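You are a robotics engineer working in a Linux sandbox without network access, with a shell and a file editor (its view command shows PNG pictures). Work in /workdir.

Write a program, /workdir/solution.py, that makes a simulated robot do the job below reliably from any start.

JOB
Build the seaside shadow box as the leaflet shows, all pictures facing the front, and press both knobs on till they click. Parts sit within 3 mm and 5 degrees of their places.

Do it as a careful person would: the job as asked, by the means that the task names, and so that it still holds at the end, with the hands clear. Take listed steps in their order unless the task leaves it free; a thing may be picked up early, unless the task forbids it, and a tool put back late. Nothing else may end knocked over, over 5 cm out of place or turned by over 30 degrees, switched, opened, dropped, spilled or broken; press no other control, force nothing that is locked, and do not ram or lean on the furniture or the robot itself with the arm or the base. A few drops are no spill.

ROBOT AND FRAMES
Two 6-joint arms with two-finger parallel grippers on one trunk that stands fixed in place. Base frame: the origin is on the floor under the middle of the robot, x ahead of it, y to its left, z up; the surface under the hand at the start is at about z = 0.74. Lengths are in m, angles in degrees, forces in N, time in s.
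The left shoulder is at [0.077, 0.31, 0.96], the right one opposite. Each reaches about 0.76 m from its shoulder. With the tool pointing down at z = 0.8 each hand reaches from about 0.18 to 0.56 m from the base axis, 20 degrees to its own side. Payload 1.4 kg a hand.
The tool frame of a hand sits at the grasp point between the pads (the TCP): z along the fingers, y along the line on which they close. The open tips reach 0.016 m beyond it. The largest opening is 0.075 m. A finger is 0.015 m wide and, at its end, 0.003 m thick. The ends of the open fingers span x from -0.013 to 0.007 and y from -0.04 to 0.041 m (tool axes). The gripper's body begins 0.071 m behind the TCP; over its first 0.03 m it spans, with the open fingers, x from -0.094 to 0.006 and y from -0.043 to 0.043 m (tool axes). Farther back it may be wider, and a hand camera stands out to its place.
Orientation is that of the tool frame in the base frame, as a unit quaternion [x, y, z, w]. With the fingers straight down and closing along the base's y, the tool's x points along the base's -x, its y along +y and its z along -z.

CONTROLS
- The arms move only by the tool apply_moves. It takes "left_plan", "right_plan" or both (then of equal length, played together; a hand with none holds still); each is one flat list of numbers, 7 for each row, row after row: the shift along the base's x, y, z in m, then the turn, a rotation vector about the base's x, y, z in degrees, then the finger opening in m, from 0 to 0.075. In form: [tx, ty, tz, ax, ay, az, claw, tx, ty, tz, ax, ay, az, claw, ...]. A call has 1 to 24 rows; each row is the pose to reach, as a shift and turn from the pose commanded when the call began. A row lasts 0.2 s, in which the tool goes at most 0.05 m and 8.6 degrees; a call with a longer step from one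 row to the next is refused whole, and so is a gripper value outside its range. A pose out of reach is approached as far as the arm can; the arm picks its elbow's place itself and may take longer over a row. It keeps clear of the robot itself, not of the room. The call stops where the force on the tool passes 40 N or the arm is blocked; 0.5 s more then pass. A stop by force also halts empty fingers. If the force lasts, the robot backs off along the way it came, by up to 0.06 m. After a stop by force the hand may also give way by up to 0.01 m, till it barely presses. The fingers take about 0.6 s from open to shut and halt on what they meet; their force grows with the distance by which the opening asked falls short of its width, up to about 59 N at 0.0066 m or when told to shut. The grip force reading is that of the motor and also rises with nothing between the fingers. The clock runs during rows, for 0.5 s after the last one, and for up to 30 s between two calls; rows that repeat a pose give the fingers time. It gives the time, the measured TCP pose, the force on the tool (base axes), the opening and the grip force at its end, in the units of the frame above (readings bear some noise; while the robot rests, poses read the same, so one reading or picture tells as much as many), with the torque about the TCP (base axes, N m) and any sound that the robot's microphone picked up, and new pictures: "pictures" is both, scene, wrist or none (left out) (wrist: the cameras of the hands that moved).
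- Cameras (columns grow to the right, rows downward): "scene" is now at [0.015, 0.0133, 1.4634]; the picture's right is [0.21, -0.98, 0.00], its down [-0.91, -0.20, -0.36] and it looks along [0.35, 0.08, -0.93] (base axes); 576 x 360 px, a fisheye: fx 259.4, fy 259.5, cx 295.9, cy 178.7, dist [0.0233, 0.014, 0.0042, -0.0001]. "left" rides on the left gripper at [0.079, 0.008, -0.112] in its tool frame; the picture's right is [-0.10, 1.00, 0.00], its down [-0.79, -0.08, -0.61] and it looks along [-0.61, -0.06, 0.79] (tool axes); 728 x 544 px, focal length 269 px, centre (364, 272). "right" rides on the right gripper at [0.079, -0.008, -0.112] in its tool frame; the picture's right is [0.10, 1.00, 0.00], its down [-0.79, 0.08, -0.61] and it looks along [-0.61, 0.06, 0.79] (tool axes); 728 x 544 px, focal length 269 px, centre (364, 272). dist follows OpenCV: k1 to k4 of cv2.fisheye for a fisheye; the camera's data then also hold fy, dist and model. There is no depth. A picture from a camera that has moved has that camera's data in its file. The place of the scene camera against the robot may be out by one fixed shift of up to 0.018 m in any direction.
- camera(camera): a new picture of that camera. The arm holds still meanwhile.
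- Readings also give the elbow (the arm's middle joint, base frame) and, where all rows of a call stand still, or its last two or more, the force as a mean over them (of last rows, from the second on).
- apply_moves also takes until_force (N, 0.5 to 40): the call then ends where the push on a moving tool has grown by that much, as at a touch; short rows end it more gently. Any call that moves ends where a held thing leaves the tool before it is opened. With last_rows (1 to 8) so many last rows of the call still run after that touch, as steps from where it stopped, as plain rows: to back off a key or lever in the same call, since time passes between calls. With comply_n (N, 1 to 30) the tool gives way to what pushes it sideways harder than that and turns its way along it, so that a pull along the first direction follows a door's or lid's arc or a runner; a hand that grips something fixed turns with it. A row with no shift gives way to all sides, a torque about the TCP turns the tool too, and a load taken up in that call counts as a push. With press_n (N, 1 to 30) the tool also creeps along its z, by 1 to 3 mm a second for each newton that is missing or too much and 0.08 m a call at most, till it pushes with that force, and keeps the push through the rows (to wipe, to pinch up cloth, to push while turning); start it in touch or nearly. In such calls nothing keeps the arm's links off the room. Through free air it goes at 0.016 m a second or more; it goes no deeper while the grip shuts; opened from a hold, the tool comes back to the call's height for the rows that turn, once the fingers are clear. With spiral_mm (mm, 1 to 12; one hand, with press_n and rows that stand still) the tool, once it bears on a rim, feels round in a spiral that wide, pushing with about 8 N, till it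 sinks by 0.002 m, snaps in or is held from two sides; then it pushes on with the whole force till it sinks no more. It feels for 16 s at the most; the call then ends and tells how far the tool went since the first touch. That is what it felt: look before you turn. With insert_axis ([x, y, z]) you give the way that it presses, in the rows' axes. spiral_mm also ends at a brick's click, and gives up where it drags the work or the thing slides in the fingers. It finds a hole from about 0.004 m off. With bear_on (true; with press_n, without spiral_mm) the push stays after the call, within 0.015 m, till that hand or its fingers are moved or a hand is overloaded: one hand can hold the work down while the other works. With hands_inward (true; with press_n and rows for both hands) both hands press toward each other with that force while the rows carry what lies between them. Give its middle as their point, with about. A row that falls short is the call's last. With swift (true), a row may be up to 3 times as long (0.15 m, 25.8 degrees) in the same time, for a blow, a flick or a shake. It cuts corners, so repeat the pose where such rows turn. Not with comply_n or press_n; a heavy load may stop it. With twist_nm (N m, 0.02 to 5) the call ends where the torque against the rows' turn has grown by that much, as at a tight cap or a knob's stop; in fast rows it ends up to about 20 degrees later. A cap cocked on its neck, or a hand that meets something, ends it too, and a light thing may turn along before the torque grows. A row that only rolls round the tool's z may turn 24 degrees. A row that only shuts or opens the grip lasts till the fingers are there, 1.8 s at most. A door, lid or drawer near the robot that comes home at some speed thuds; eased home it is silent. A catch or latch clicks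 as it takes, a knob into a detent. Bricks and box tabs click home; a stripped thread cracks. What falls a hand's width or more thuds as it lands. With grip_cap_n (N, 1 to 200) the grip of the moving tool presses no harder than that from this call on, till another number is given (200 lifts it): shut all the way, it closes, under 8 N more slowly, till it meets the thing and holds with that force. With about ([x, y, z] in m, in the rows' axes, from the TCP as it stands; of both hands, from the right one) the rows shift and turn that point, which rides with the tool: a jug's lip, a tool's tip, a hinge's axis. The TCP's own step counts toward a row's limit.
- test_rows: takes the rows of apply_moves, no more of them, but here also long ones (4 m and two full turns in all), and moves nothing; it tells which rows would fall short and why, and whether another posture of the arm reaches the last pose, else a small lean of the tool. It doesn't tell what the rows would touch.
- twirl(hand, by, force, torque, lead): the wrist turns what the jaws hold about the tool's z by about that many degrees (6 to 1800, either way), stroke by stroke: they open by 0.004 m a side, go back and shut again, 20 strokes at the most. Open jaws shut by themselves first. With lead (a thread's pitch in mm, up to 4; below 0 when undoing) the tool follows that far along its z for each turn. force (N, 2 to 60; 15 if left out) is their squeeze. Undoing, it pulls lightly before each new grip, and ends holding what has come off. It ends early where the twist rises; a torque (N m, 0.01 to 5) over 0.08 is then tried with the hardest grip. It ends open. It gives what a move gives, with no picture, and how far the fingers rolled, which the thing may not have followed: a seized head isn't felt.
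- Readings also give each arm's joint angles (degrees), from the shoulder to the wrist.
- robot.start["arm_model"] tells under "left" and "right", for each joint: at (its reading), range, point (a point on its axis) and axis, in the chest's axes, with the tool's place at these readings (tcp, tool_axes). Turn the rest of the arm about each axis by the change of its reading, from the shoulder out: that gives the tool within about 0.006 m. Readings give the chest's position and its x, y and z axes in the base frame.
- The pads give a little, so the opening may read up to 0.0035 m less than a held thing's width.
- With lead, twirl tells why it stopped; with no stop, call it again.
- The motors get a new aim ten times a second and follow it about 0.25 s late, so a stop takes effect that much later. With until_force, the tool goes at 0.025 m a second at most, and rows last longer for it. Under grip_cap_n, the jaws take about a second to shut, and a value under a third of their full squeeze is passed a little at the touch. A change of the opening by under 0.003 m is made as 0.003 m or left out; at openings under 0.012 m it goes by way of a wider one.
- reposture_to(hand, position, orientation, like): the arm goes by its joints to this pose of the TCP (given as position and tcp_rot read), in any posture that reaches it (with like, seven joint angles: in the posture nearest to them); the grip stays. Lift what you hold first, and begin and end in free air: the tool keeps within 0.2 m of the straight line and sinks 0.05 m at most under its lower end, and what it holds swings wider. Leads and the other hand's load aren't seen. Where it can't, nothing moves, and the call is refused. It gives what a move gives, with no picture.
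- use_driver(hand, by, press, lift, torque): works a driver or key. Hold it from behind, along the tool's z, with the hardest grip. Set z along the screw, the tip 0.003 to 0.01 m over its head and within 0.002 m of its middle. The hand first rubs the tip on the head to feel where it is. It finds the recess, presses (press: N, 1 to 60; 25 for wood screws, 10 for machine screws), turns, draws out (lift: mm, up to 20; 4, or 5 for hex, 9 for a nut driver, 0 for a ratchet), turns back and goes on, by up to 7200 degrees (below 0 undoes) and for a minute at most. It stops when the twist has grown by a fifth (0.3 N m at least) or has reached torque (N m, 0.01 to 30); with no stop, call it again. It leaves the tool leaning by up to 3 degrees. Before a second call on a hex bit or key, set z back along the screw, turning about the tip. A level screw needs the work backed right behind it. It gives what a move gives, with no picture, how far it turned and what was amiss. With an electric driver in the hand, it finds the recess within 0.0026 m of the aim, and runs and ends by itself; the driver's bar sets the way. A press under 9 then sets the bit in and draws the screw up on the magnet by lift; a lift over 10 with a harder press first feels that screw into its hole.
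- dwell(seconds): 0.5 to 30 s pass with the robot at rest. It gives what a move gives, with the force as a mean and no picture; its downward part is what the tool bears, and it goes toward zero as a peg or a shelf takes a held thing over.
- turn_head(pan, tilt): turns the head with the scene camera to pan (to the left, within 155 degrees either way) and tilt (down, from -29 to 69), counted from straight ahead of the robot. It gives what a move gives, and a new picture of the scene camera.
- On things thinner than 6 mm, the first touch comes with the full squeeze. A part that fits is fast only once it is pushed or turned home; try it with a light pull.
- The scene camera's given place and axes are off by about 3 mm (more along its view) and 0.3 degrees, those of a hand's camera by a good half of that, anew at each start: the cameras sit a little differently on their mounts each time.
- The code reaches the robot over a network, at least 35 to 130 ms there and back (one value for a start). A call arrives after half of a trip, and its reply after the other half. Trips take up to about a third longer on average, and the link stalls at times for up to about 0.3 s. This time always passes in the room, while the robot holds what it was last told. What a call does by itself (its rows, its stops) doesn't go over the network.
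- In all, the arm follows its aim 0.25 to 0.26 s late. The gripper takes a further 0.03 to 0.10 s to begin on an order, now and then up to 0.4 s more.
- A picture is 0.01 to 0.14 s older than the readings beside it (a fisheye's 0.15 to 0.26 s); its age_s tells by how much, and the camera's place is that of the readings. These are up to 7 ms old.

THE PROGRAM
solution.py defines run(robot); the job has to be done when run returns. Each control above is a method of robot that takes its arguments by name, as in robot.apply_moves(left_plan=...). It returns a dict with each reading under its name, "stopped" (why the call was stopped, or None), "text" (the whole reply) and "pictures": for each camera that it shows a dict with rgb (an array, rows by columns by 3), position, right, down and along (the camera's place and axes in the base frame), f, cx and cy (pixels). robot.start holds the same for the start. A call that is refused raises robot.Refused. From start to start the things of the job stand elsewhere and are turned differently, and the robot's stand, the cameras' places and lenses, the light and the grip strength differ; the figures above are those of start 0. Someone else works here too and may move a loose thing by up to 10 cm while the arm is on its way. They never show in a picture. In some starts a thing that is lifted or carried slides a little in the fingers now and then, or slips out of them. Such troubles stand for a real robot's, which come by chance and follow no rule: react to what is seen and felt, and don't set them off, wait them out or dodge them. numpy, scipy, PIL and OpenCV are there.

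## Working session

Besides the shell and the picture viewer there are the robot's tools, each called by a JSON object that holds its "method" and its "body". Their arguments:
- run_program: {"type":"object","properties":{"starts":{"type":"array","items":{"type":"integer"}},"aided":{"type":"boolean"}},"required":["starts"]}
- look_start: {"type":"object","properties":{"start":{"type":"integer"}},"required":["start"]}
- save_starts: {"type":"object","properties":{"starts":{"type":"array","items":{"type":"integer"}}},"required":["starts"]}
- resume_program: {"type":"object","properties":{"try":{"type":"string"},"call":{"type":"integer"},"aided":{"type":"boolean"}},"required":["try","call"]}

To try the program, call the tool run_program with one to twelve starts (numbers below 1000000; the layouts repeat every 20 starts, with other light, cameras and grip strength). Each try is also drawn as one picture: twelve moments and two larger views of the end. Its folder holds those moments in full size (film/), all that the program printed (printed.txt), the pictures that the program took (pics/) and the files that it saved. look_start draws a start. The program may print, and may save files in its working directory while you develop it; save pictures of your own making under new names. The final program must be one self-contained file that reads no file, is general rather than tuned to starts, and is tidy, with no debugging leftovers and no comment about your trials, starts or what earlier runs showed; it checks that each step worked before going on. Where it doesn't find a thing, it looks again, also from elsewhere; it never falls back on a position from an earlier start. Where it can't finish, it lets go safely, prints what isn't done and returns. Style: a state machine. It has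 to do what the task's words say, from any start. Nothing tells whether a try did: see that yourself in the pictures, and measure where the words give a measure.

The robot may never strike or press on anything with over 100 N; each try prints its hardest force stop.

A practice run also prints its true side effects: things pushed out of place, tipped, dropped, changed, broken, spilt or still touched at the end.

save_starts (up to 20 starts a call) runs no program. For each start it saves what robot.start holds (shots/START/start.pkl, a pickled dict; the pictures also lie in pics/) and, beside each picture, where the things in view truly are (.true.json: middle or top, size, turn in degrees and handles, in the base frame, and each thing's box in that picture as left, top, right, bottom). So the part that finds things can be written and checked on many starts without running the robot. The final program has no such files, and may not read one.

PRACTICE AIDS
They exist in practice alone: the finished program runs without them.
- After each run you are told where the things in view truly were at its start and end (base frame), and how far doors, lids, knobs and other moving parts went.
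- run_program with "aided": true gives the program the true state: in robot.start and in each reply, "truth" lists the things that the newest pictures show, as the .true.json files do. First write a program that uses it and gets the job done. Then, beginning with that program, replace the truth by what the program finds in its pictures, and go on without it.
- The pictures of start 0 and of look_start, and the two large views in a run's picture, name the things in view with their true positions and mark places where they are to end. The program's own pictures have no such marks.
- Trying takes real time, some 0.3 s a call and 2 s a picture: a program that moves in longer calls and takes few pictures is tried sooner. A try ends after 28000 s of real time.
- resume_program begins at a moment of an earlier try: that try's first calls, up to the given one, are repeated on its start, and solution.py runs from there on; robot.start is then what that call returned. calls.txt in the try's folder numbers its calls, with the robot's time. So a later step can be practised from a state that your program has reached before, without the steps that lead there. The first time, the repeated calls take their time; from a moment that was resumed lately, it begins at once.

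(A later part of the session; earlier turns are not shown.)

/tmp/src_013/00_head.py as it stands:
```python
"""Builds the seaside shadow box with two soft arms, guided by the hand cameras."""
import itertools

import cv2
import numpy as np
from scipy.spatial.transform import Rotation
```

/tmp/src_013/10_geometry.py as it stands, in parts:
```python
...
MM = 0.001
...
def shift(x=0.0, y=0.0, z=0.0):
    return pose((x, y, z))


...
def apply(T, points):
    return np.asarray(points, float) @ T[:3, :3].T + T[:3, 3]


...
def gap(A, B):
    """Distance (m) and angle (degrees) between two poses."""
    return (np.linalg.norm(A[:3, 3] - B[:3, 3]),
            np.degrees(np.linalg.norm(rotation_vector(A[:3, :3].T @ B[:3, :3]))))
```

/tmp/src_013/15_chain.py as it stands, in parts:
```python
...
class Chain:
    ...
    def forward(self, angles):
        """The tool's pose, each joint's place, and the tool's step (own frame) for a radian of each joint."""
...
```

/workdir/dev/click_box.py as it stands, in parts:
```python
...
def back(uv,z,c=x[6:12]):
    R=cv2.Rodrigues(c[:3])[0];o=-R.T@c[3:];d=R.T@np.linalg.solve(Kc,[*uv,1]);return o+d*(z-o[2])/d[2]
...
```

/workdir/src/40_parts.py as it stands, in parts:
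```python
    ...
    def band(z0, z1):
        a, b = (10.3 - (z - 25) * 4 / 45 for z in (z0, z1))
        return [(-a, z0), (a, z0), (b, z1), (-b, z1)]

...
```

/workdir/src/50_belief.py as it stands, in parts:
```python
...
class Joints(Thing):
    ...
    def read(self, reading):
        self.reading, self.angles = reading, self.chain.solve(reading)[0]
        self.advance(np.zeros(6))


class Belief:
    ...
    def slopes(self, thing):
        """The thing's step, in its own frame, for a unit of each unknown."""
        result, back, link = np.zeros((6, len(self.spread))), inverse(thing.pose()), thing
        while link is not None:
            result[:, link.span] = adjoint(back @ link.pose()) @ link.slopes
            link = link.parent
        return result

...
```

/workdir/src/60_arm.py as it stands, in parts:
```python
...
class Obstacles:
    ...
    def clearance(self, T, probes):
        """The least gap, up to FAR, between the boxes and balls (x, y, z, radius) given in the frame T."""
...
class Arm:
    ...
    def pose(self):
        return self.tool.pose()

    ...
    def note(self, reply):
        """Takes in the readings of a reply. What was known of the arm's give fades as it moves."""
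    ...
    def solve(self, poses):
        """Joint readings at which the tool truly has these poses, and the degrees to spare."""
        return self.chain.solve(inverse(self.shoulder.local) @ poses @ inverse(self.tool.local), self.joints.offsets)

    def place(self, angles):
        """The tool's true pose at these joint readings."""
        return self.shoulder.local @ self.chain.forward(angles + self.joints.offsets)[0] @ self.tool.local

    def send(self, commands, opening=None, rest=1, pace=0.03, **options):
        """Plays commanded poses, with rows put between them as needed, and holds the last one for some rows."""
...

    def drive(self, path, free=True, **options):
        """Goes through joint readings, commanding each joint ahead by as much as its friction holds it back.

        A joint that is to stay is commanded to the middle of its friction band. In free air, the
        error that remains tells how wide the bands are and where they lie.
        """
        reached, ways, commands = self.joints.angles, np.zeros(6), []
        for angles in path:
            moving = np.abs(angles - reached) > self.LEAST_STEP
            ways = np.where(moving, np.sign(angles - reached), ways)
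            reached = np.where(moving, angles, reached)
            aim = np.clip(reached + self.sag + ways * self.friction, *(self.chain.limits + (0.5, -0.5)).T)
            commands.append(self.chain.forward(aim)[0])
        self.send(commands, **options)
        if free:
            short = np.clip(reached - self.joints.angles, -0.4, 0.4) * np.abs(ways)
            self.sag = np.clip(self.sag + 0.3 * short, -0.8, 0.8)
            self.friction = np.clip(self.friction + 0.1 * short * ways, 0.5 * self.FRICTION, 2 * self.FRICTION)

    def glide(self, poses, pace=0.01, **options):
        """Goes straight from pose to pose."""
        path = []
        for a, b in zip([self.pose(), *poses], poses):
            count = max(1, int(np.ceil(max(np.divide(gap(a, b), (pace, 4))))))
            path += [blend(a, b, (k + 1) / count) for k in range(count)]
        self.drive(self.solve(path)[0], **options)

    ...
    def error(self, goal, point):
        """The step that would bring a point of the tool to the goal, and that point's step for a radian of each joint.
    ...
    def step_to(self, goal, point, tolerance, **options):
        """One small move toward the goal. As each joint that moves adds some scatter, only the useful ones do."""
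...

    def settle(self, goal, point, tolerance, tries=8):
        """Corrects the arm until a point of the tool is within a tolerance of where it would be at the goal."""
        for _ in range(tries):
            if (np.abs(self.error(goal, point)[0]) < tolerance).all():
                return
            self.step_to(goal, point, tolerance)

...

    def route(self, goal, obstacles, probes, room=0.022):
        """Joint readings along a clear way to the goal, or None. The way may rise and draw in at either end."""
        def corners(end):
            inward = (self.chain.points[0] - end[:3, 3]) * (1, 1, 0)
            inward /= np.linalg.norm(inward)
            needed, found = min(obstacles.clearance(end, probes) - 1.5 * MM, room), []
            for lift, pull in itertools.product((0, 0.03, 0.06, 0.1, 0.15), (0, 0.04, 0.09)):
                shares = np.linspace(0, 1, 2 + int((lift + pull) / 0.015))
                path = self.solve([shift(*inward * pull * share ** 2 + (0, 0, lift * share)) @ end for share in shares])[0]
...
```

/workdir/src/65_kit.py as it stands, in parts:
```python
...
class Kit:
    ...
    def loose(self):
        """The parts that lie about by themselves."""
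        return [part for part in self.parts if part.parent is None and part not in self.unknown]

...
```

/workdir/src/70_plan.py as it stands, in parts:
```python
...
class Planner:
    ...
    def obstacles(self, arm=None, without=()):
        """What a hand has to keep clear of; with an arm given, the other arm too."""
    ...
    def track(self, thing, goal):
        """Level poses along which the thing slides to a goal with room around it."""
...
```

```bash
cd /workdir && grep -l "left the tool" runs/*/log.txt runs/*/printed.txt; for f in $(grep -l "left the tool" runs/*/log.txt); do grep -n -B12 -A6 -m1 "left the tool" $f | cut -c1-260; done; echo; grep -h "STATE insert" runs/01[3-8]*/log.txt | grep "in hand" | sed 's/.*STATE insert //' | awk '{print}' | python3 -c "
import sys,re
for l in sys.stdin:
    v=[float(x) for x in re.findall(r'-?\d+\.\d',l)]
    if len(v)>=6 and (max(map(abs,v[:3]))>2.2 or max(map(abs,v[3:6]))>2.2): print(l.strip())
"
```

```text
runs/012_start3/log.txt
runs/012_start3/printed.txt
32-  19   54   settle 2 (1.2 6.2 -3.8)(-0.6 -0.1 0.1) -> (-0.3 0.3 0.3)(-0.1 0.1 -0.2)
33-  20   55   glide (0.3 0.1 -0.1)(0.1 0.0 -0.1) w22.1 F(0.1 -0.6 1.4) T(0.02 0.05 0.03)
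34-  21   57   look#7 cutout board 500:0.71 d1.4 (-0.3 0.9 -0.5)(-0.1 -0.0 0.1) err(4 -4 -1) y-0.5 t0/0 | surf 376:0.29 d1.5 (-0.2 0.8 -0.3)(-0.1 -0.0 0.1) err(5 -2 -1) y-0.4 t1/0 
35-  22   57   settle 1 (0.6 1.8 -2.6)(0.0 0.0 -0.1) -> (-0.1 -0.4 -0.0)(-0.1 -0.0 -0.1)
36-  23   59   jaws 3.4 (-0.1 0.5 0.1)(-0.2 -0.1 0.1) F(-0.5 -0.1 1.6) T(0.01 0.04 -0.06)
37-  24   61   glide (0.0 -1.7 1.0)(-0.3 -0.1 0.2) w3.4 F(-0.7 0.1 -1.7) T(-0.02 -0.05 -0.03)
38-  25   62   look#8 cutout board 500:0.80 d2.3 (1.0 -0.2 -0.3)(-0.1 -0.0 -0.2) err(3 -4 -1) y-0.6 t0/0 | surf 261:0.28 d1.2 (0.1 -0.0 -0.1)(-0.0 -0.0 -0.0) err(4 -3 -1) y-0.6 t0/1 
39-  25   62 STATE carry surf in hand (0.2 0.0 -0.1)(0.0 0.1 -0.0)
40-  27   75   travel left (0.409 -0.137 0.902) (1.2 -2.1 1.0)(0.5 0.0 0.2) q (48 53 50 52 80 -14) off (1.9 -1.0 0.7 -3.0 2.4 0.6) w3.4
41-  28   76   look#9 box 500:0.86 d4.3 (-0.4 -3.2 6.1)(-0.7 -0.3 -0.2) err(1 -5 -1) y-0.9 t0/0 | surf 260:0.52 d1.1 (0.2 0.1 0.2)(0.4 0.1 0.3) err(1 -4 -0) y-0.6 t1/1 
42-  28   76 STATE insert surf 
43-  29   78   settle 1 (0.4 -2.9 3.2)(-0.5 -0.4 -0.3) -> (1.1 -1.2 3.6)(0.2 -0.7 0.3)
44:  30   83    TEXT ['stopped in row 13 (left hand): the held thing left the tool; the commanded pose is now the measured one']
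45-  30   83 TROUBLE the left arm was stopped: stopped in row 13 (left hand): the held thing left the tool; the commanded pose is now the measured one
46-  30   83 STATE recover surf 
47-  30   83 END todo ['surf', 'beach huts', 'boat', 'wave', 'pier', 'lighthouse', 'big wheel', 'left side panel', 'right side panel', 'sky', 'pane', 'top frame', 'front knob', 'back knob']

sky in hand (0.4 0.0 4.9)(-0.2 0.1 0.0) eyes 2
pane in hand (-1.4 -0.1 4.7)(1.0 0.9 0.1) eyes 2
big wheel in hand (3.0 -0.1 1.7)(0.8 0.2 0.0) eyes 2
pane in hand (0.4 0.0 6.6)(-0.4 0.9 -0.1) eyes 2
surf in hand (-1.1 -0.1 2.3)(0.7 1.8 -0.2) eyes 2
surf in hand (-0.9 -0.0 4.9)(1.0 4.4 -0.4) eyes 2
right side panel in hand (2.8 -0.0 2.4)(-0.5 -1.8 0.1) eyes 2
sky in hand (4.2 -0.4 3.3)(-0.7 1.5 0.1) eyes 2
wave in hand (3.0 -0.0 6.9)(0.7 1.2 -0.0) eyes 2
right side panel in hand (-0.2 0.0 3.6)(-0.3 -3.3 -0.0) eyes 2
front knob in hand (-1.0 0.0 2.9)(-0.0 0.7 0.2) eyes 1
back knob in hand (-1.3 0.1 -0.4)(2.0 -2.7 0.1) eyes 1
back knob in hand (-1.3 0.2 -0.7)(2.4 -3.6 0.1) eyes 1
back knob in hand (-1.3 0.3 -0.8)(2.6 -4.3 -0.1) eyes 1
back knob in hand (-1.3 0.4 -1.0)(2.7 -5.0 -0.2) eyes 1
```

```bash
cd /workdir && cp -r src src_018 && python3 - <<'EOF'
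def sub(path, old, new, count=1):
    s=open(path).read()
    assert s.count(old)>=1,(path,old)
    assert count!=1 or s.count(old)==1,(path,old,s.count(old))
    open(path,'w').write(s.replace(old,new))
def between(path, a, b, new):
    s=open(path).read();i=s.index(a);j=s.index(b,i) if b else len(s)
    open(path,'w').write(s[:i]+new+s[j:])
open('dev/ed.py','w').write('''def sub(path, old, new, count=1):
    path='/workdir/src/'+path if '/' not in path else path
    s=open(path).read()
    assert s.count(old)>=1,(path,old)
    assert count!=1 or s.count(old)==1,(path,old,s.count(old))
    open(path,'w').write(s.replace(old,new))
def between(path, a, b, new):
    path='/workdir/src/'+path if '/' not in path else path
    s=open(path).read();assert s.count(a)==1,(a,s.count(a));i=s.index(a);j=s.index(b,i) if b else len(s)
    open(path,'w').write(s[:i]+new+s[j:])
''')
A='src/60_arm.py'
between(A,'    def drive(self','    def glide(', '''    def eased(self, path):
        """A path of joint readings with more put between them where the elbow, nearly straight, has to go slowly."""
        rows = []
        for a, b in zip([self.joints.angles, *path], path):
            rate = np.interp(min(a[2], b[2]), (30, 55), (2, 6))
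            rows += list(np.linspace(a, b, 2 + int(abs(b[2] - a[2]) / rate))[1:])
        return rows

    def drive(self, path, free=True, lead=0.0, **options):
        """Goes through joint readings, commanding each joint ahead by a lead and by what its friction holds back.

        A joint that is to stay is commanded to the middle of its friction band. In free air, the
        error that remains tells how wide the bands are and where they lie.
        """
        reached, ways, commands = self.joints.angles, np.zeros(6), []
        for angles in self.eased(path):
            moving = np.abs(angles - reached) > self.LEAST_STEP
            ways = np.where(moving, np.sign(angles - reached), ways)
            reached = np.where(moving, angles, reached)
            commands.append(self.aim(reached + lead + ways * self.friction))
        self.send(commands, **options)
        if free:
            short = np.clip(reached - self.joints.angles, -1, 1)
            self.sag = np.clip(self.sag + 0.3 * short * ((ways != 0) | (np.abs(short) > 0.3)), -2.5, 2.5)
            self.friction = np.clip(self.friction + 0.1 * np.clip(short, -0.4, 0.4) * ways,
                                    0.5 * self.FRICTION, 2 * self.FRICTION)

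    def aim(self, angles):
        """The pose to command for these joint angles, given how the joints sag."""
        return self.chain.forward(np.clip(angles + self.sag, *(self.chain.limits + (0.5, -0.5)).T))[0]

    def lead(self, points, forces):
        """The degrees by which the soft joints are deflected when the hand exerts forces at points (base frame)."""
        here = self.pose()
        force, torque = np.sum(forces, 0), np.cross(np.subtract(points, here[:3, 3]), forces).sum(0)
        return self.joints.slopes.T @ np.r_[force @ here[:3, :3], torque @ here[:3, :3]] / self.STIFFNESS

''')
between(A,'    def settle(self','    def route(', '''    def settle(self, goal, point, tolerance, tries=8, **options):
        """Corrects the arm until a point of the tool is within a tolerance of where it would be at the goal."""
        for _ in range(tries):
            if (np.abs(self.error(goal, point)[0]) < tolerance).all():
                return
            self.step_to(goal, point, tolerance, **options)

    def push(self, goal, point, newtons, sway=0.0):
        """Presses a point of the tool straight down, by deflecting the joints from where they would be at a goal.

        With sway, a level force meanwhile winds outward to that many newtons, which works a caught part loose.
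        """
        turns = np.linspace(0, 2, 15)[:15 * (sway > 0)]
        winding = sway * (0.4 + 0.3 * turns) * np.exp(2j * np.pi * turns)
        angles, commands = self.solve(goal)[0], []
        for level in (0, 0, *winding, 0):
            lead = self.lead([apply(self.pose(), point)], [(level.real, level.imag, -newtons)])
            commands.append(self.aim(angles + lead + np.clip(lead, -self.friction, self.friction)))
        self.send(commands, rest=2, pace=0.015 if sway else 0.008)

    def tow(self, track, held, sole):
        """Slides a gripped thing along a track. The joints lead by what the friction under its sole takes."""
        newtons = 3.5
        for first in range(0, len(track) - 1, 4):
            leg = track[first:first + 5]
            feet, ways = apply(leg[0], sole), apply(leg[-1], sole) - apply(leg[0], sole)
            unit = self.lead(feet, ways / (np.linalg.norm(ways, axis=1)[:, None] + 0.3 * MM) / len(sole))
            goals = [shift(z=-2 * MM) @ T @ held for T in leg[1:]]
            self.glide(goals, pace=0.004, free=False, lead=newtons * unit)
            short, torques = self.solve(goals[-1])[0] - self.joints.angles, unit * self.STIFFNESS
            newtons = np.clip(newtons + 0.6 * short @ torques / (unit @ torques + 0.05), 1, 8)
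        self.relax()

    def relax(self):
        """Stops pushing: the joints are commanded to where they are."""
        self.drive([self.joints.angles], free=False, pace=0.008)

    def wait(self):
        self.note(self.robot.dwell(seconds=1.0))

    def jaws(self, opening):
        self.send([], opening, rest=4)

''')
between(A,'    def route(', None, '''    def exits(self, end, obstacles, probes, room):
        """Clear ways up and in from a pose, each as its cost, its joint readings and the gap at its far end."""
        inward = (self.chain.points[0] - end[:3, 3]) * (1, 1, 0)
        inward /= np.linalg.norm(inward)
        needed, found = min(obstacles.clearance(end, probes) - 1.5 * MM, room), []
        for lift, pull in itertools.product((0, 0.03, 0.06, 0.1, 0.15), (0, 0.04, 0.09)):
            shares = np.linspace(0, 1, 2 + int((lift + pull) / 0.015))
            steps = np.outer(shares ** 2, inward * pull) + np.outer(shares, (0, 0, lift))
            path, spare = self.solve([shift(*step) @ end for step in steps])
            path = np.clip(path, *(self.chain.limits + (1, -1)).T)
            gaps = [obstacles.clearance(self.place(angles), probes) for angles in path]
            if min(gaps) >= needed:
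                stretch = max(min(spare[0], 14) - spare.min(), 0)
                cost = lift + 1.3 * pull + 10 * max(room - gaps[-1], 0) + 0.012 * stretch
                found.append((cost, list(path), gaps[-1] - 1.5 * MM))
        return found

    def route(self, goal, obstacles, probes, room=0.022):
        """Joint readings along a clear way to the goal, or None. The way may rise and draw in at either end."""
        def crossing(a, b, gaps):
            ends = self.place(a), self.place(b)
            distance, angle = gap(*ends)
            path = np.linspace(a, b, 2 + int(max(distance / 0.02, angle / 5, np.abs(b - a).max() / 5)))
            for T in map(self.place, path):
                needed = min(room, *(near + 0.1 * gap(T, end)[0] for near, end in zip(gaps, ends)))
                if obstacles.clearance(T, probes) < needed:
                    return None
            return list(path)

        pairs = itertools.product(*(self.exits(end, obstacles, probes, room) for end in (self.pose(), goal)))
        for (_, first, near), (_, last, far) in sorted(pairs, key=lambda pair: pair[0][0] + pair[1][0]):
            middle = crossing(first[-1], last[-1], (near, far))
            if middle:
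                return first[1:] + middle + last[::-1]
        return None


''')
EOF
cat dev/mock.py; awk 'length>120{print FILENAME": "FNR}' src/*.py
```

```text
"""Kinematic stand-in robot for catching plain errors: usage mock.py START"""
import sys,os;os.makedirs('/tmp/mock',exist_ok=True);os.chdir('/tmp/mock')
exec(open('/workdir/dev/pl.py').read().split("if __name__")[0])
exec(compile(open('/workdir/dev/dbg.py').read(),'dbg.py','exec'))
class Mock:
    Refused=RuntimeError
    def __init__(s,n):
        s.start=shot(n);s.kit,s.arms,_=setup(n);rng=np.random.default_rng(n);s.held={};s.rep=dict(s.start)
        for k,a in s.arms.items():
            a.joints.offsets=rng.normal(0,1,6)*[.3,.4,.4,2,2,3];g=shift(.38,.31*a.outward,.8)@DOWN;a.joints.read(g);a.shoulder.local=shift(*g[:3,3]-a.joints.local[:3,3]);a.note(s.start);a.cmd=a.joints.reading
    def reply(s):
        r=dict(s.rep);r.update(stopped=None,text='snap' if STATES[-1]['state']=='press' else '',pictures={})
        for k,a in s.arms.items():
            q=a.joints.angles;r[k+'_position']=a.cmd[:3,3];r[k+'_tcp_rot']=Rotation.from_matrix(a.cmd[:3,:3]).as_quat();r[k+'_joint angles']=np.insert(q,2,0);r[k+'_width']=a.width
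        return r
    def apply_moves(s,**k):
        for side,a in s.arms.items():
            if side+'_plan' not in k:continue
            P=np.reshape(k[side+'_plan'],(-1,7));assert len(P)<=24;d=np.diff(P,axis=0,prepend=P[:1]*0)
            assert np.linalg.norm(d[:,:3],axis=1).max()<0.05 and np.linalg.norm(d[:,3:6],axis=1).max()<8.6
            a.cmd=pose(a.cmd[:3,3]+P[-1,:3],rotation(np.radians(P[-1,3:6]))@a.cmd[:3,:3]);q,sp=a.chain.solve(a.cmd);a.joints.read(a.cmd)
            if sp<0:log('MOCK unreachable',sp)
            j=JOB[0];h=s.held.get(side)
            if P[-1,6]==0 and h is None:
                mover=STATES[-1]['state']=='drag';name=(j.mover if mover else j.todo[0]).name;t=[t for t in s.kit.things() if t.name==name][0]
                if 'knob' in name:t=min(s.kit.knobs,key=lambda t:gap(t.pose(),a.pose())[0])
                s.held[side]=(t,inverse(a.pose())@t.pose(),mover);a.width=a.opening_before-PICK_GAP
            elif P[-1,6]>0:
                a.width=a.opening_before=P[-1,6]
                if h and not h[2]:h[0].parent=s.kit.box;h[0].local=j.fitting.seat
                s.held[side]=None
            elif h[2]:h[0].local=levelled(a.pose()@h[1])
            else:h[0].parent=a.tool;h[0].local=h[1]
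        return s.reply()
    def draw(s,cam,lens,hands):
        im=render([t.item() for t in s.kit.things()]+hands,cam,lens)[0];return cv2.GaussianBlur(im,(0,0),0.5)
    def camera(s,camera):
        a=s.arms[camera];c=dict(s.start['pictures'][camera]);C=a.cmd@a.mount
        c.update(position=C[:3,3],right=C[:3,0],down=C[:3,1],along=C[:3,2]);c['rgb']=s.draw(a.camera.pose(),hand_picture(c).lens,[i for b in s.arms.values() for i in b.items()+b.links()])
        return {'pictures':{camera:c},'text':''}
    def turn_head(s,pan,tilt):
        r=s.reply();c=dict(s.start['pictures']['scene']);P,C=overhead_picture(c);P.rgb=s.draw(shift(.005,-.008,.004)@C,P.lens,[]);globals()['overhead_picture']=lambda c:(Picture(P.rgb,P.lens),C)
        r['pictures']={'scene':c};return r
run(Mock(int(sys.argv[1])))
src/40_parts.py: 110
src/40_parts.py: 170
src/40_parts.py: 205
src/55_view.py: 17
src/60_arm.py: 19
src/60_arm.py: 82
src/60_arm.py: 119
src/60_arm.py: 184
src/65_kit.py: 14
src/65_kit.py: 78
src/65_kit.py: 140
src/70_plan.py: 5
src/70_plan.py: 6
src/70_plan.py: 56
src/70_plan.py: 104
src/70_plan.py: 199
src/70_plan.py: 239
src/80_job.py: 158
```

```bash
cd /workdir && wc -l src/*.py && cat build.sh && cat src/00_head.py src/10_geometry.py src/15_chain.py
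```

```text
     8 src/00_head.py
    85 src/10_geometry.py
    68 src/15_chain.py
   162 src/20_render.py
   204 src/30_track.py
   267 src/40_parts.py
   137 src/50_belief.py
   200 src/55_view.py
   278 src/60_arm.py
   157 src/65_kit.py
   300 src/70_plan.py
    69 src/72_fitting.py
   194 src/75_crew.py
   280 src/80_job.py
  2409 total
#!/bin/bash
# usage: build.sh [extra dev files]
cd /workdir; cat src/*.py "$@" > solution.py; python3 -m py_compile solution.py && wc -l solution.py
"""Builds the seaside shadow box with two soft arms, guided by the hand cameras."""
import contextlib
import itertools

import cv2
import numpy as np
from scipy.spatial.transform import Rotation

# ---------------------------------------------------------------------------
# Poses (4 x 4 matrices; lengths in m, angles in degrees unless said otherwise)
# ---------------------------------------------------------------------------
MM = 0.001


def rotation(vector):
    """Rotation matrix of a rotation vector in radians."""
    return cv2.Rodrigues(np.asarray(vector, float))[0]


def rotation_vector(matrix):
    """Rotation vector, in radians, of a rotation matrix."""
    return Rotation.from_matrix(matrix[:3, :3]).as_rotvec()


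def pose(position=(0, 0, 0), matrix=None):
    result = np.eye(4)
    result[:3, 3] = position
    if matrix is not None:
        result[:3, :3] = matrix
    return result


def shift(x=0.0, y=0.0, z=0.0):
    return pose((x, y, z))


def turn(axis, degrees):
    return pose(matrix=rotation(np.radians(degrees) * np.eye(3)["xyz".index(axis)]))


def inverse(T):
    return pose(-T[:3, :3].T @ T[:3, 3], T[:3, :3].T)


def apply(T, points):
    return np.asarray(points, float) @ T[:3, :3].T + T[:3, 3]


def nudge(step):
    """The pose of a small step: three shifts, then a rotation vector in radians."""
    return pose(step[:3], rotation(step[3:]))


def step_of(T):
    return np.r_[T[:3, 3], rotation_vector(T)]


def cross_matrix(v):
    return np.array([[0, -v[2], v[1]], [v[2], 0, -v[0]], [-v[1], v[0], 0.0]])


def adjoint(T):
    """Carries a small step from the frame T into the frame that T is given in."""
    result = np.zeros((6, 6))
    result[:3, :3] = result[3:, 3:] = T[:3, :3]
    result[:3, 3:] = cross_matrix(T[:3, 3]) @ T[:3, :3]
    return result


def heading(T):
    return np.degrees(np.arctan2(T[1, 0], T[0, 0]))


def tilt(T):
    return np.degrees(np.arccos(np.clip(T[2, 2], -1, 1)))


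def wrap(degrees, period=360):
    return (degrees + period / 2) % period - period / 2


def blend(A, B, share):
    """The pose that share of the way from A to B."""
    arc = rotation_vector(B[:3, :3] @ A[:3, :3].T)
    return pose(A[:3, 3] + share * (B[:3, 3] - A[:3, 3]), rotation(share * arc) @ A[:3, :3])


def gap(A, B):
    """Distance (m) and angle (degrees) between two poses."""
    return (np.linalg.norm(A[:3, 3] - B[:3, 3]),
            np.degrees(np.linalg.norm(rotation_vector(A[:3, :3].T @ B[:3, :3]))))


# ---------------------------------------------------------------------------
# Arm kinematics
# ---------------------------------------------------------------------------
JOINTS = [0, 1, 3, 4, 5, 6]


def spins(axis, radians):
    """Rotation matrices about one axis, one for each angle."""
    K = cross_matrix(axis)
    radians = np.asarray(radians)[..., None, None]
    return np.eye(3) + np.sin(radians) * K + (1 - np.cos(radians)) * (K @ K)


def swing(axis, a, b):
    """The angle about the axis, in radians, that takes direction a toward direction b."""
    return np.arctan2(np.cross(a, b) @ axis, (a * b).sum(-1) - (a @ axis) * (b @ axis))


class Chain:
    """One arm: a swivel, three parallel hinges, and a wrist whose two axes meet."""

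    def __init__(self, start, side):
        model, chest = start["arm_model"][side], pose(start["chest position"], np.array(start["chest axes"]).T)
        self.rest, self.limits = np.array(model["at"])[JOINTS], np.array(model["range"])[JOINTS]
        self.points = apply(chest, model["point"])[JOINTS]
        self.axes = np.array(model["axis"])[JOINTS] @ chest[:3, :3].T
        self.axes /= np.linalg.norm(self.axes, axis=1)[:, None]
        self.tool = chest @ pose(model["tcp"], Rotation.from_matrix(np.array(model["tool_axes"]).T).as_matrix())
        self.wrist = self.points[5] + self.axes[5] * ((self.points[4] - self.points[5]) @ self.axes[5])

    def forward(self, angles):
        """The tool's pose, each joint's place, and the tool's step (own frame) for a radian of each joint."""
        T, places, axes = np.eye(4), [], []
        for point, axis, angle in zip(self.points, self.axes, np.radians(angles - self.rest)):
            places.append(apply(T, point))
            axes.append(T[:3, :3] @ axis)
            R = rotation(axis * angle)
            T = T @ pose(point - R @ point, R)
        T, places, axes = T @ self.tool, np.array(places), np.array(axes)
        return T, places, np.vstack([(np.cross(axes, T[:3, 3] - places) @ T[:3, :3]).T, (axes @ T[:3, :3]).T])

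    def solve(self, poses, offsets=0.0):
        """Joint angles (less offsets) for tool poses, and the degrees to spare (below 0: out of reach)."""
        poses = np.asarray(poses)
        swivel, hinge, _, _, bend, roll = self.axes
        base, shoulder, elbow, knuckle = self.points[:4]
        wrist = poses[..., :3, :3] @ apply(inverse(self.tool), self.wrist) + poses[..., :3, 3] - base
        first = swing(swivel, self.wrist - base, wrist)
        back = spins(swivel, -first)
        rest = back @ poses[..., :3, :3] @ self.tool[:3, :3].T
        pointing = rest @ roll
        a, b = hinge @ roll, hinge @ np.cross(bend, roll)
        fifth = np.sign(b) * (np.arcsin(np.clip(pointing @ hinge, -1, 1)) - np.arcsin(a))
        pitch = swing(hinge, spins(bend, fifth) @ roll, pointing)
        sixth = swing(roll, bend, spins(bend, -fifth) @ spins(hinge, -pitch) @ rest @ bend)
        span = (back @ wrist[..., None])[..., 0] + base - spins(hinge, pitch) @ (self.wrist - knuckle) - shoulder
        upper, fore = elbow - shoulder, knuckle - elbow
        sizes = np.linalg.norm(upper), np.linalg.norm(fore)
        cosine = ((span ** 2).sum(-1) - sizes[0] ** 2 - sizes[1] ** 2) / (2 * sizes[0] * sizes[1])
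        third = np.arccos(np.clip(cosine, -1, 1)) - swing(hinge, upper, fore)
        second = swing(hinge, upper + spins(hinge, third) @ fore, span)
        angles = np.stack([first, second, third, pitch - second - third, fifth, sixth], -1)
        middle = self.limits.mean(1)
        angles = middle + wrap(self.rest + np.degrees(angles) - offsets - middle)
        spare = np.minimum(angles - self.limits[:, 0], self.limits[:, 1] - angles).min(-1)
        return angles, np.minimum(spare, (0.97 - cosine) * 100)
```

```bash
cd /workdir && cat src/40_parts.py
```

```text
# ---------------------------------------------------------------------------
# The kit. Every part has x to the right, y to the back and z up from its foot (mm).
# ---------------------------------------------------------------------------
TABLE_Z = 0.74
BOARD_TOP, FLOOR_TOP, POST_TOP, PIN_TOP, LID_THICKNESS, SOCKET_DEPTH = 7.0, 12.0, 103.0, 118.5, 5.8, 8.6
PINS = (np.array([-80.5, -54.5]), np.array([80.5, 54.5]))

TABLE_COLOUR, SAND, SEA, BEECH = (200, 172, 130), (200, 182, 124), (72, 142, 190), (205, 172, 122)
WALNUT, WALNUT_TOP, PLYWOOD, SLATE = (128, 82, 54), (158, 110, 80), (165, 118, 88), (104, 108, 112)
WHITE, RED, YELLOW, GREEN = (235, 230, 222), (180, 42, 44), (220, 175, 45), (80, 150, 70)
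PALE_BLUE, TEAL, NAVY, CHARCOAL = (170, 205, 225), (85, 165, 165), (35, 85, 150), (62, 62, 64)


def rectangle(x0, x1, z0, z1):
    return [(x0, z0), (x1, z0), (x1, z1), (x0, z1)]


def stroke(a, b, width):
    a, b = np.array(a, float), np.array(b, float)
    side = np.array([b[1] - a[1], a[0] - b[0]]) * width / 2 / np.linalg.norm(b - a)
    return [a - side, b - side, b + side, a + side]


def plate(pieces, paint=(), edge=PLYWOOD, back=BEECH):
    """A 4 mm plate from convex (outline, colour) pieces, with painted shapes on its front."""
    mesh = Mesh()
    for outline, colour in pieces:
        mesh.loft([(x, -2, z) for x, z in outline], [(x, 2, z) for x, z in outline], edge, (colour, back or colour))
    for layer, (outline, colour) in enumerate(paint):
        for side in (-1, 1)[:1 if back else 2]:
            mesh.face([(x, side * (2.02 + 0.002 * layer), z) for x, z in outline], colour, (0, side, 0))
    return mesh


def tab(length, colour=PLYWOOD, height=9.5):
    return rectangle(-length / 2, length / 2, 0, height), colour


def breakers(length, count, top, drop, colour, foam, tab_length):
    width = length / count
    arc = [(width / 2 * s, top - drop * s * s) for s in np.linspace(1, -1, 7)]
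    pieces, paint = [tab(tab_length)], []
    for middle in (np.arange(count) - (count - 1) / 2) * width:
        foot = [(middle - width / 2, 9.5), (middle + width / 2, 9.5)]
        pieces.append((foot + [(middle + x, z) for x, z in arc], foam))
        paint.append((foot + [(middle + x, z - 2.6) for x, z in arc], colour))
    return plate(pieces, paint)


def huts_mesh():
    pieces, paint = [tab(30)], []
    for x, colour in ((-20, RED), (0, YELLOW), (20, GREEN)):
        foot = [(x - 10, 9.5), (x + 10, 9.5)]
        pieces.append((foot + [(x + 10, 35.7), (x, 45), (x - 10, 35.7)], WHITE))
        paint += [(foot + [(x + 10, 33.2), (x, 42.3), (x - 10, 33.2)], colour),
                  (rectangle(x - 4.2, x + 4.2, 13.2, 32), WHITE), (disc(x, 37.8, 2.1, 8), WHITE)]
    return plate(pieces, paint)


def boat_mesh():
    return plate([tab(18, (45, 110, 160), 21.5), ([(-15, 21.5), (15, 21.5), (22, 31.5), (-22, 31.5)], RED),
                  ([(-20.5, 31.5), (21, 31.5), (11, 47), (-10.6, 47)], WHITE),
                  ([(-10.6, 47), (11, 47), (1, 62), (-1, 62)], WHITE)],
                 [([(-17, 33.5), (-2, 33.5), (-2, 58)], YELLOW), (rectangle(-1, 1, 31.5, 62), WALNUT),
                  ([(-18.5, 27.2), (18.5, 27.2), (19.5, 29), (-19.5, 29)], WHITE)])


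def pier_mesh():
    return plate([tab(38), (rectangle(-34, 34, 9.5, 44), (105, 165, 195)), (rectangle(-28, -2, 44, 54), WHITE),
                  ([(-30, 54), (0, 54), (-9, 61), (-21, 61)], GREEN)],
                 [(rectangle(-34, 34, 40, 44), WALNUT)]
                 + [(rectangle(x - 1.2, x + 1.2, 9.5, 40), WALNUT) for x in range(-30, 31, 10)]
                 + [(rectangle(x - 1.5, x + 1.5, 46, 52), (35, 55, 90)) for x in (-24, -18, -12, -6)])


def lighthouse_mesh():
    def band(z0, z1):
        a, b = (10.3 - (z - 25) * 4 / 45 for z in (z0, z1))
        return [(-a, z0), (a, z0), (b, z1), (-b, z1)]

    return plate([tab(22), ([(-18, 9.5), (18, 9.5), (16, 20), (11, 25), (-12, 25), (-17, 21)], (105, 95, 88)),
                  (band(25, 70), RED), (rectangle(-8.3, 8.3, 70, 73), (35, 32, 30)),
                  (rectangle(-5, 5, 73, 79.7), YELLOW), ([(-6.8, 79.7), (6.8, 79.7), (0, 87)], RED)],
                 [(band(z0, z1), WHITE) for z0, z1 in ((25, 31.7), (39.5, 46.7), (54.5, 61.7))])


def wheel_mesh():
    cabins = disc(0, 58, 23.5, 12)
    return plate([tab(26), (disc(0, 58, 29, 24), PALE_BLUE),
                  ([(-19.7, 9.5), (19.7, 9.5), (10.5, 31.5), (-10.5, 31.5)], PALE_BLUE)],
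                 [(stroke((0, 58), (x, 9.5), 2.5), (70, 82, 92)) for x in (-16, 16)]
                 + [(disc(x, z, 3.7, 10), (RED, YELLOW, (125, 75, 165))[k % 3]) for k, (x, z) in enumerate(cabins)]
                 + [(disc(0, 58, 3, 10), RED)])


def side_mesh():
    return plate([(rectangle(-50, 50, 0, 90), WHITE)],
                 [(rectangle(x, x + 8, 0, 90), TEAL) for x in range(-44, 44, 16)], WHITE, None)


def sky_mesh():
    return plate([(rectangle(-76, 76, 0, 90), (125, 180, 230))],
                 [(rectangle(-76, 76, 0, 30.5), (50, 115, 170)), (disc(15, 73, 9), (245, 210, 70))], BEECH, BEECH)


def pane_mesh():
    """Only the border that is printed on both faces is drawn; through the glass it looks dark."""
    border = [rectangle(-76, -66, 0, 90), rectangle(66, 76, 0, 90), rectangle(-66, 66, 83.2, 90),
              rectangle(-66, 66, 0, 4.6)]
    border += [[(66 * s, z), (62.8 * s, z), (66 * s, z + rise)] for s in (-1, 1) for z, rise in ((4.6, 3.2), (83.2, -3.2))]
    mesh = Mesh().fill([(-76, -2, 0), (76, 2, 90)])
    for outline, side in itertools.product(border, (-1, 1)):
        corners = [(x, 2 * side, z) for x, z in outline]
        mesh.face(corners, (215, 210, 208), (0, side, 0)).face(corners, (105, 110, 110), (0, -side, 0))
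    return mesh


def add_socket(mesh, x, y, z, length, height, colour, floor, slot=4.7, wall=3.0, lead=1.0):
    def ring(grow, level):
        a, b = (length + slot - 4) / 2 + grow, slot / 2 + grow
        return np.array([(u, v, level) for u, v in rectangle(x - a, x + a, y - b, y + b)])

    rings = [ring(wall, z), ring(wall, z + height), ring(lead, z + height), ring(0, z + height - 1.5 * lead),
             ring(0, z + 0.05)]
    up = np.array([0, 0, 1])
    for k, outward in enumerate(np.array([(-1, 0, 0), (0, -1, 0), (1, 0, 0), (0, 1, 0)])):
        for a, b, facing, shade in zip(rings, rings[1:], (outward, up, up, -outward), (0.6, 1, 0.92, 0.42)):
            mesh.face([a[k - 1], a[k], b[k], b[k - 1]], colour, facing, shade)
    mesh.face(rings[-1], floor, up, 0.7).fill(np.vstack(rings))


def post_mesh():
    """A corner post with its two grooves; its outer corner is at the origin."""
    mesh, neck = Mesh(), POST_TOP - 1.5
    pillars = ((-11.6, 0, -11.6, 0, (1, 0, 1, 0)), (-16, -7.9, -16, -7.9, (0, 1, 0, 1)),
               (-16, -11.6, -3.3, 0, (0, 0, 1, 0)), (-3.3, 0, -16, -11.6, (1, 0, 0, 0)))
    for x0, x1, y0, y1, grooved in pillars:
        low = rectangle(x0, x1, y0, y1)
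        high = rectangle(*(np.array([x0, x1, y0, y1]) + 1.2 * np.array(grooved) * (1, -1, 1, -1)))
        for k, (outward, side) in enumerate((((-1, 0, 0), 0), ((0, -1, 0), 2), ((1, 0, 0), 1), ((0, 1, 0), 3))):
            a, b = low[k - 1], low[k]
            mesh.face([(*a, FLOOR_TOP), (*b, FLOOR_TOP), (*b, neck), (*a, neck)], WALNUT, outward,
                      0.25 if grooved[side] else None)
            mesh.face([(*a, neck), (*b, neck), (*high[k], POST_TOP), (*high[k - 1], POST_TOP)], WALNUT, outward)
        mesh.face([(*corner, POST_TOP) for corner in high], WALNUT_TOP, (0, 0, 1))
    return mesh.fill([(-16, -16, FLOOR_TOP), (0, 0, POST_TOP)])


# For each cutout: its mesh, the length of its tab, its holder on the board, its socket in the box,
# the height to which the fingertips reach down, and how far off its middle they may pinch.
CUTOUTS = {
    "surf": (breakers(128, 7, 25, 4.5, (165, 205, 200), WHITE, 60), 60, (-62, -105), (0, -36), 12.5, 18),
    "beach huts": (huts_mesh(), 30, (85, -105), (-36, -17), 22, 0),
    "boat": (boat_mesh(), 18, (85, -50), (38, -17), 32, 0),
    "wave": (breakers(132, 6, 36, 4.5, NAVY, (130, 170, 215), 76), 76, (-62, -50), (0, 1), 15, 11),
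    "pier": (pier_mesh(), 38, (-75, 10), (-32, 19), 26, 10),
    "lighthouse": (lighthouse_mesh(), 22, (95, 10), (48, 21), 54, 0),
    "big wheel": (wheel_mesh(), 26, (15, 10), (4, 37), 60, 0),
}
SIDE_HOLDERS, SKY_HOLDER, PANE_HOLDER, RAILS = ((66, 85), (-66, 85)), (-30, 115), (-30, 60), (-108, 48)
HOLDER_DEPTH = 12.0


def box_mesh():
    mesh, post = Mesh().block((-88, 88), (-62, 62), (0, FLOOR_TOP), WALNUT, SAND), post_mesh()
    mesh.face([(x, -62.1, z) for x, z in rectangle(-28, 28, 1, 11)], (190, 145, 50), (0, -1, 0))
    for x, y in rectangle(-1, 1, -1, 1):
        mesh.add(post, pose((88 * x * MM, 62 * y * MM, 0), np.diag([x, y, 1.0])))
    for x, y in PINS:
        mesh.drum(x, y, (POST_TOP, PIN_TOP - 2), (3, 3), BEECH, False).drum(x, y, (PIN_TOP - 2, PIN_TOP), (3, 1.8), BEECH)
    for name, (_, length, _, (x, y), _, _) in CUTOUTS.items():
        add_socket(mesh, x, y, FLOOR_TOP, length, SOCKET_DEPTH,
                   (205, 185, 130) if name in ("surf", "beach huts") else SEA, (120, 105, 80))
    return mesh


def board_mesh(holders, rails=()):
    mesh = Mesh().block((-140, 140), (-140, 140), (0, BOARD_TOP), CHARCOAL, SLATE)
    for (x, y), length, depth in holders:
        add_socket(mesh, x, y, BOARD_TOP, length, depth, BEECH, CHARCOAL)
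    for x in rails:
        mesh.block((x - 4, x + 4), (-100, -20), (BOARD_TOP, 15.5), BEECH)
    return mesh


def lid_mesh():
    mesh, top = Mesh(), LID_THICKNESS
    for s in (-1, 1):
        mesh.block((-88, 88), (44 * s, 62 * s), (0, top), WALNUT, WALNUT_TOP)
        mesh.block((68 * s, 88 * s), (-44, 44), (0, top), WALNUT, WALNUT_TOP)
        mesh.block((70 * s, 83.3 * s), (-7, 7), (top, 17), WALNUT)
    for x, y in PINS:
        mesh.face([(*corner, top + 0.05) for corner in disc(x, y, 3.5)], (50, 34, 24), (0, 0, 1))
    return mesh.block((-83, 83), (-7, 7), (17, 27.3), WALNUT, WALNUT_TOP)


def knob_mesh():
    return Mesh().drum(0, 0, (0, 14.3), (9.1, 9.1), RED, False).drum(0, 0, (14.3, 17), (9.1, 6.6), (195, 52, 54))


def leaflet_mesh():
    """The leaflet on its easel, with its title and pictures as plain patches."""
    patches = [(rectangle(-182, -20, 272, 284), (130, 128, 126)), (rectangle(-143, -58, 18, 80), (140, 112, 95)),
               (rectangle(52, 148, 14, 80), (155, 118, 70))]
    patches += [(rectangle(x - 29, x + 29, z, z + 46), (178, 170, 160)) for x in (-150, -50, 50, 150) for z in (102, 186)]
    sheet = plate([(rectangle(-210, 210, 0, 297), WHITE)], patches, WHITE, WHITE)
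    return Mesh().add(sheet, turn("x", -30) @ shift(y=2 * MM)).block((-210, 210), (6, 185), (0, 4), WHITE)


# ---------------------------------------------------------------------------
# The hand, in the tool frame (mm)
# ---------------------------------------------------------------------------
FINGER_TIP = 16 * MM
# Up the finger: height, far edge, thickness.
FINGER_PROFILE = np.array([(15.7, -3.8, 2.8), (9.2, -12, 3.9), (-0.8, -21.6, 5.5), (-12.8, -31.5, 7.9),
                           (-25.8, -44.5, 13.3), (-34, -55, 16.6), (-41, -67, 19.5), (-46.5, -80, 21.7),
                           (-50.5, -94, 23.4), (-61, -94, 26)])
MIRROR = pose(matrix=np.diag([1.0, -1.0, 1.0]))
DOWN = pose(matrix=np.diag([-1.0, 1.0, -1.0]))


def finger_rings(heights):
    rings = []
    for z in heights:
        far, thick = (np.interp(-z, -FINGER_PROFILE[:, 0], FINGER_PROFILE[:, k]) for k in (1, 2))
        inner = (15.7 - z) * 0.038
        rings.append([(far, inner, z), (6.6, inner, z), (6.6, thick, z), (far, 0.2 * inner + 0.8 * thick, z)])
    return np.array(rings)


def finger_mesh():
    mesh, rings = Mesh(), finger_rings(FINGER_PROFILE[:, 0])
    for lower, upper in zip(rings, rings[1:]):
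        mesh.loft(lower, upper, (50, 50, 52))
    mesh.shades = [1.0] * len(mesh.shades)
    return mesh


FINGER = finger_mesh()
CARRIAGE = Mesh().block((-94, 8), (-28, 29), (-72, -53), CHARCOAL)
PALM = (Mesh().block((-94, 7), (-50, 50), (-100, -62), CHARCOAL).drum(-44, 0, (-200, -100), (34, 34), CHARCOAL)
        .block((69, 89), (-16, 16), (-140, -124), CHARCOAL))


def hand_items(T, width):
    jaws = T @ shift(y=width / 2), T @ MIRROR @ shift(y=width / 2)
    return [(mesh, jaw) for mesh in (FINGER, CARRIAGE) for jaw in jaws] + [(PALM, T)]


def finger_probes():
    """Points on a finger's outer face, and closely along its far edge, which overhangs what is pinched."""
    rings = finger_rings(np.arange(15.7, -62, -7.0))
    edge = finger_rings(np.interp(np.linspace(0, 8, 21), range(10), FINGER_PROFILE[:, 0]))
    return np.vstack([rings[:, 2] + share * (rings[:, 3] - rings[:, 2]) for share in (0, 0.33, 0.67)]
                     + [edge[:, 0], edge[:, 3], (edge[:, 0] + edge[:, 3])[10:] / 2])


FINGER_PROBES = finger_probes()


def hand_probes(width):
    """Balls (x, y, z, radius in m) that outline the hand with its camera."""
    outer = FINGER_PROBES + (0, width / 2 / MM, 0)
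    fingers = np.c_[np.vstack([outer, outer * (1, -1, 1)]), np.zeros(2 * len(outer))]
    body = [(x, y, -74, 12) for x in np.linspace(-82, -5, 6) for y in np.linspace(-36, 36, 5)]
    wrist = [(-44, 0, -115, 40), (-44, 0, -165, 45), (20, 0, -122, 8), (45, 0, -120, 8), (82, 0, -117, 22)]
    return np.vstack([fingers, body, wrist]) * MM
```

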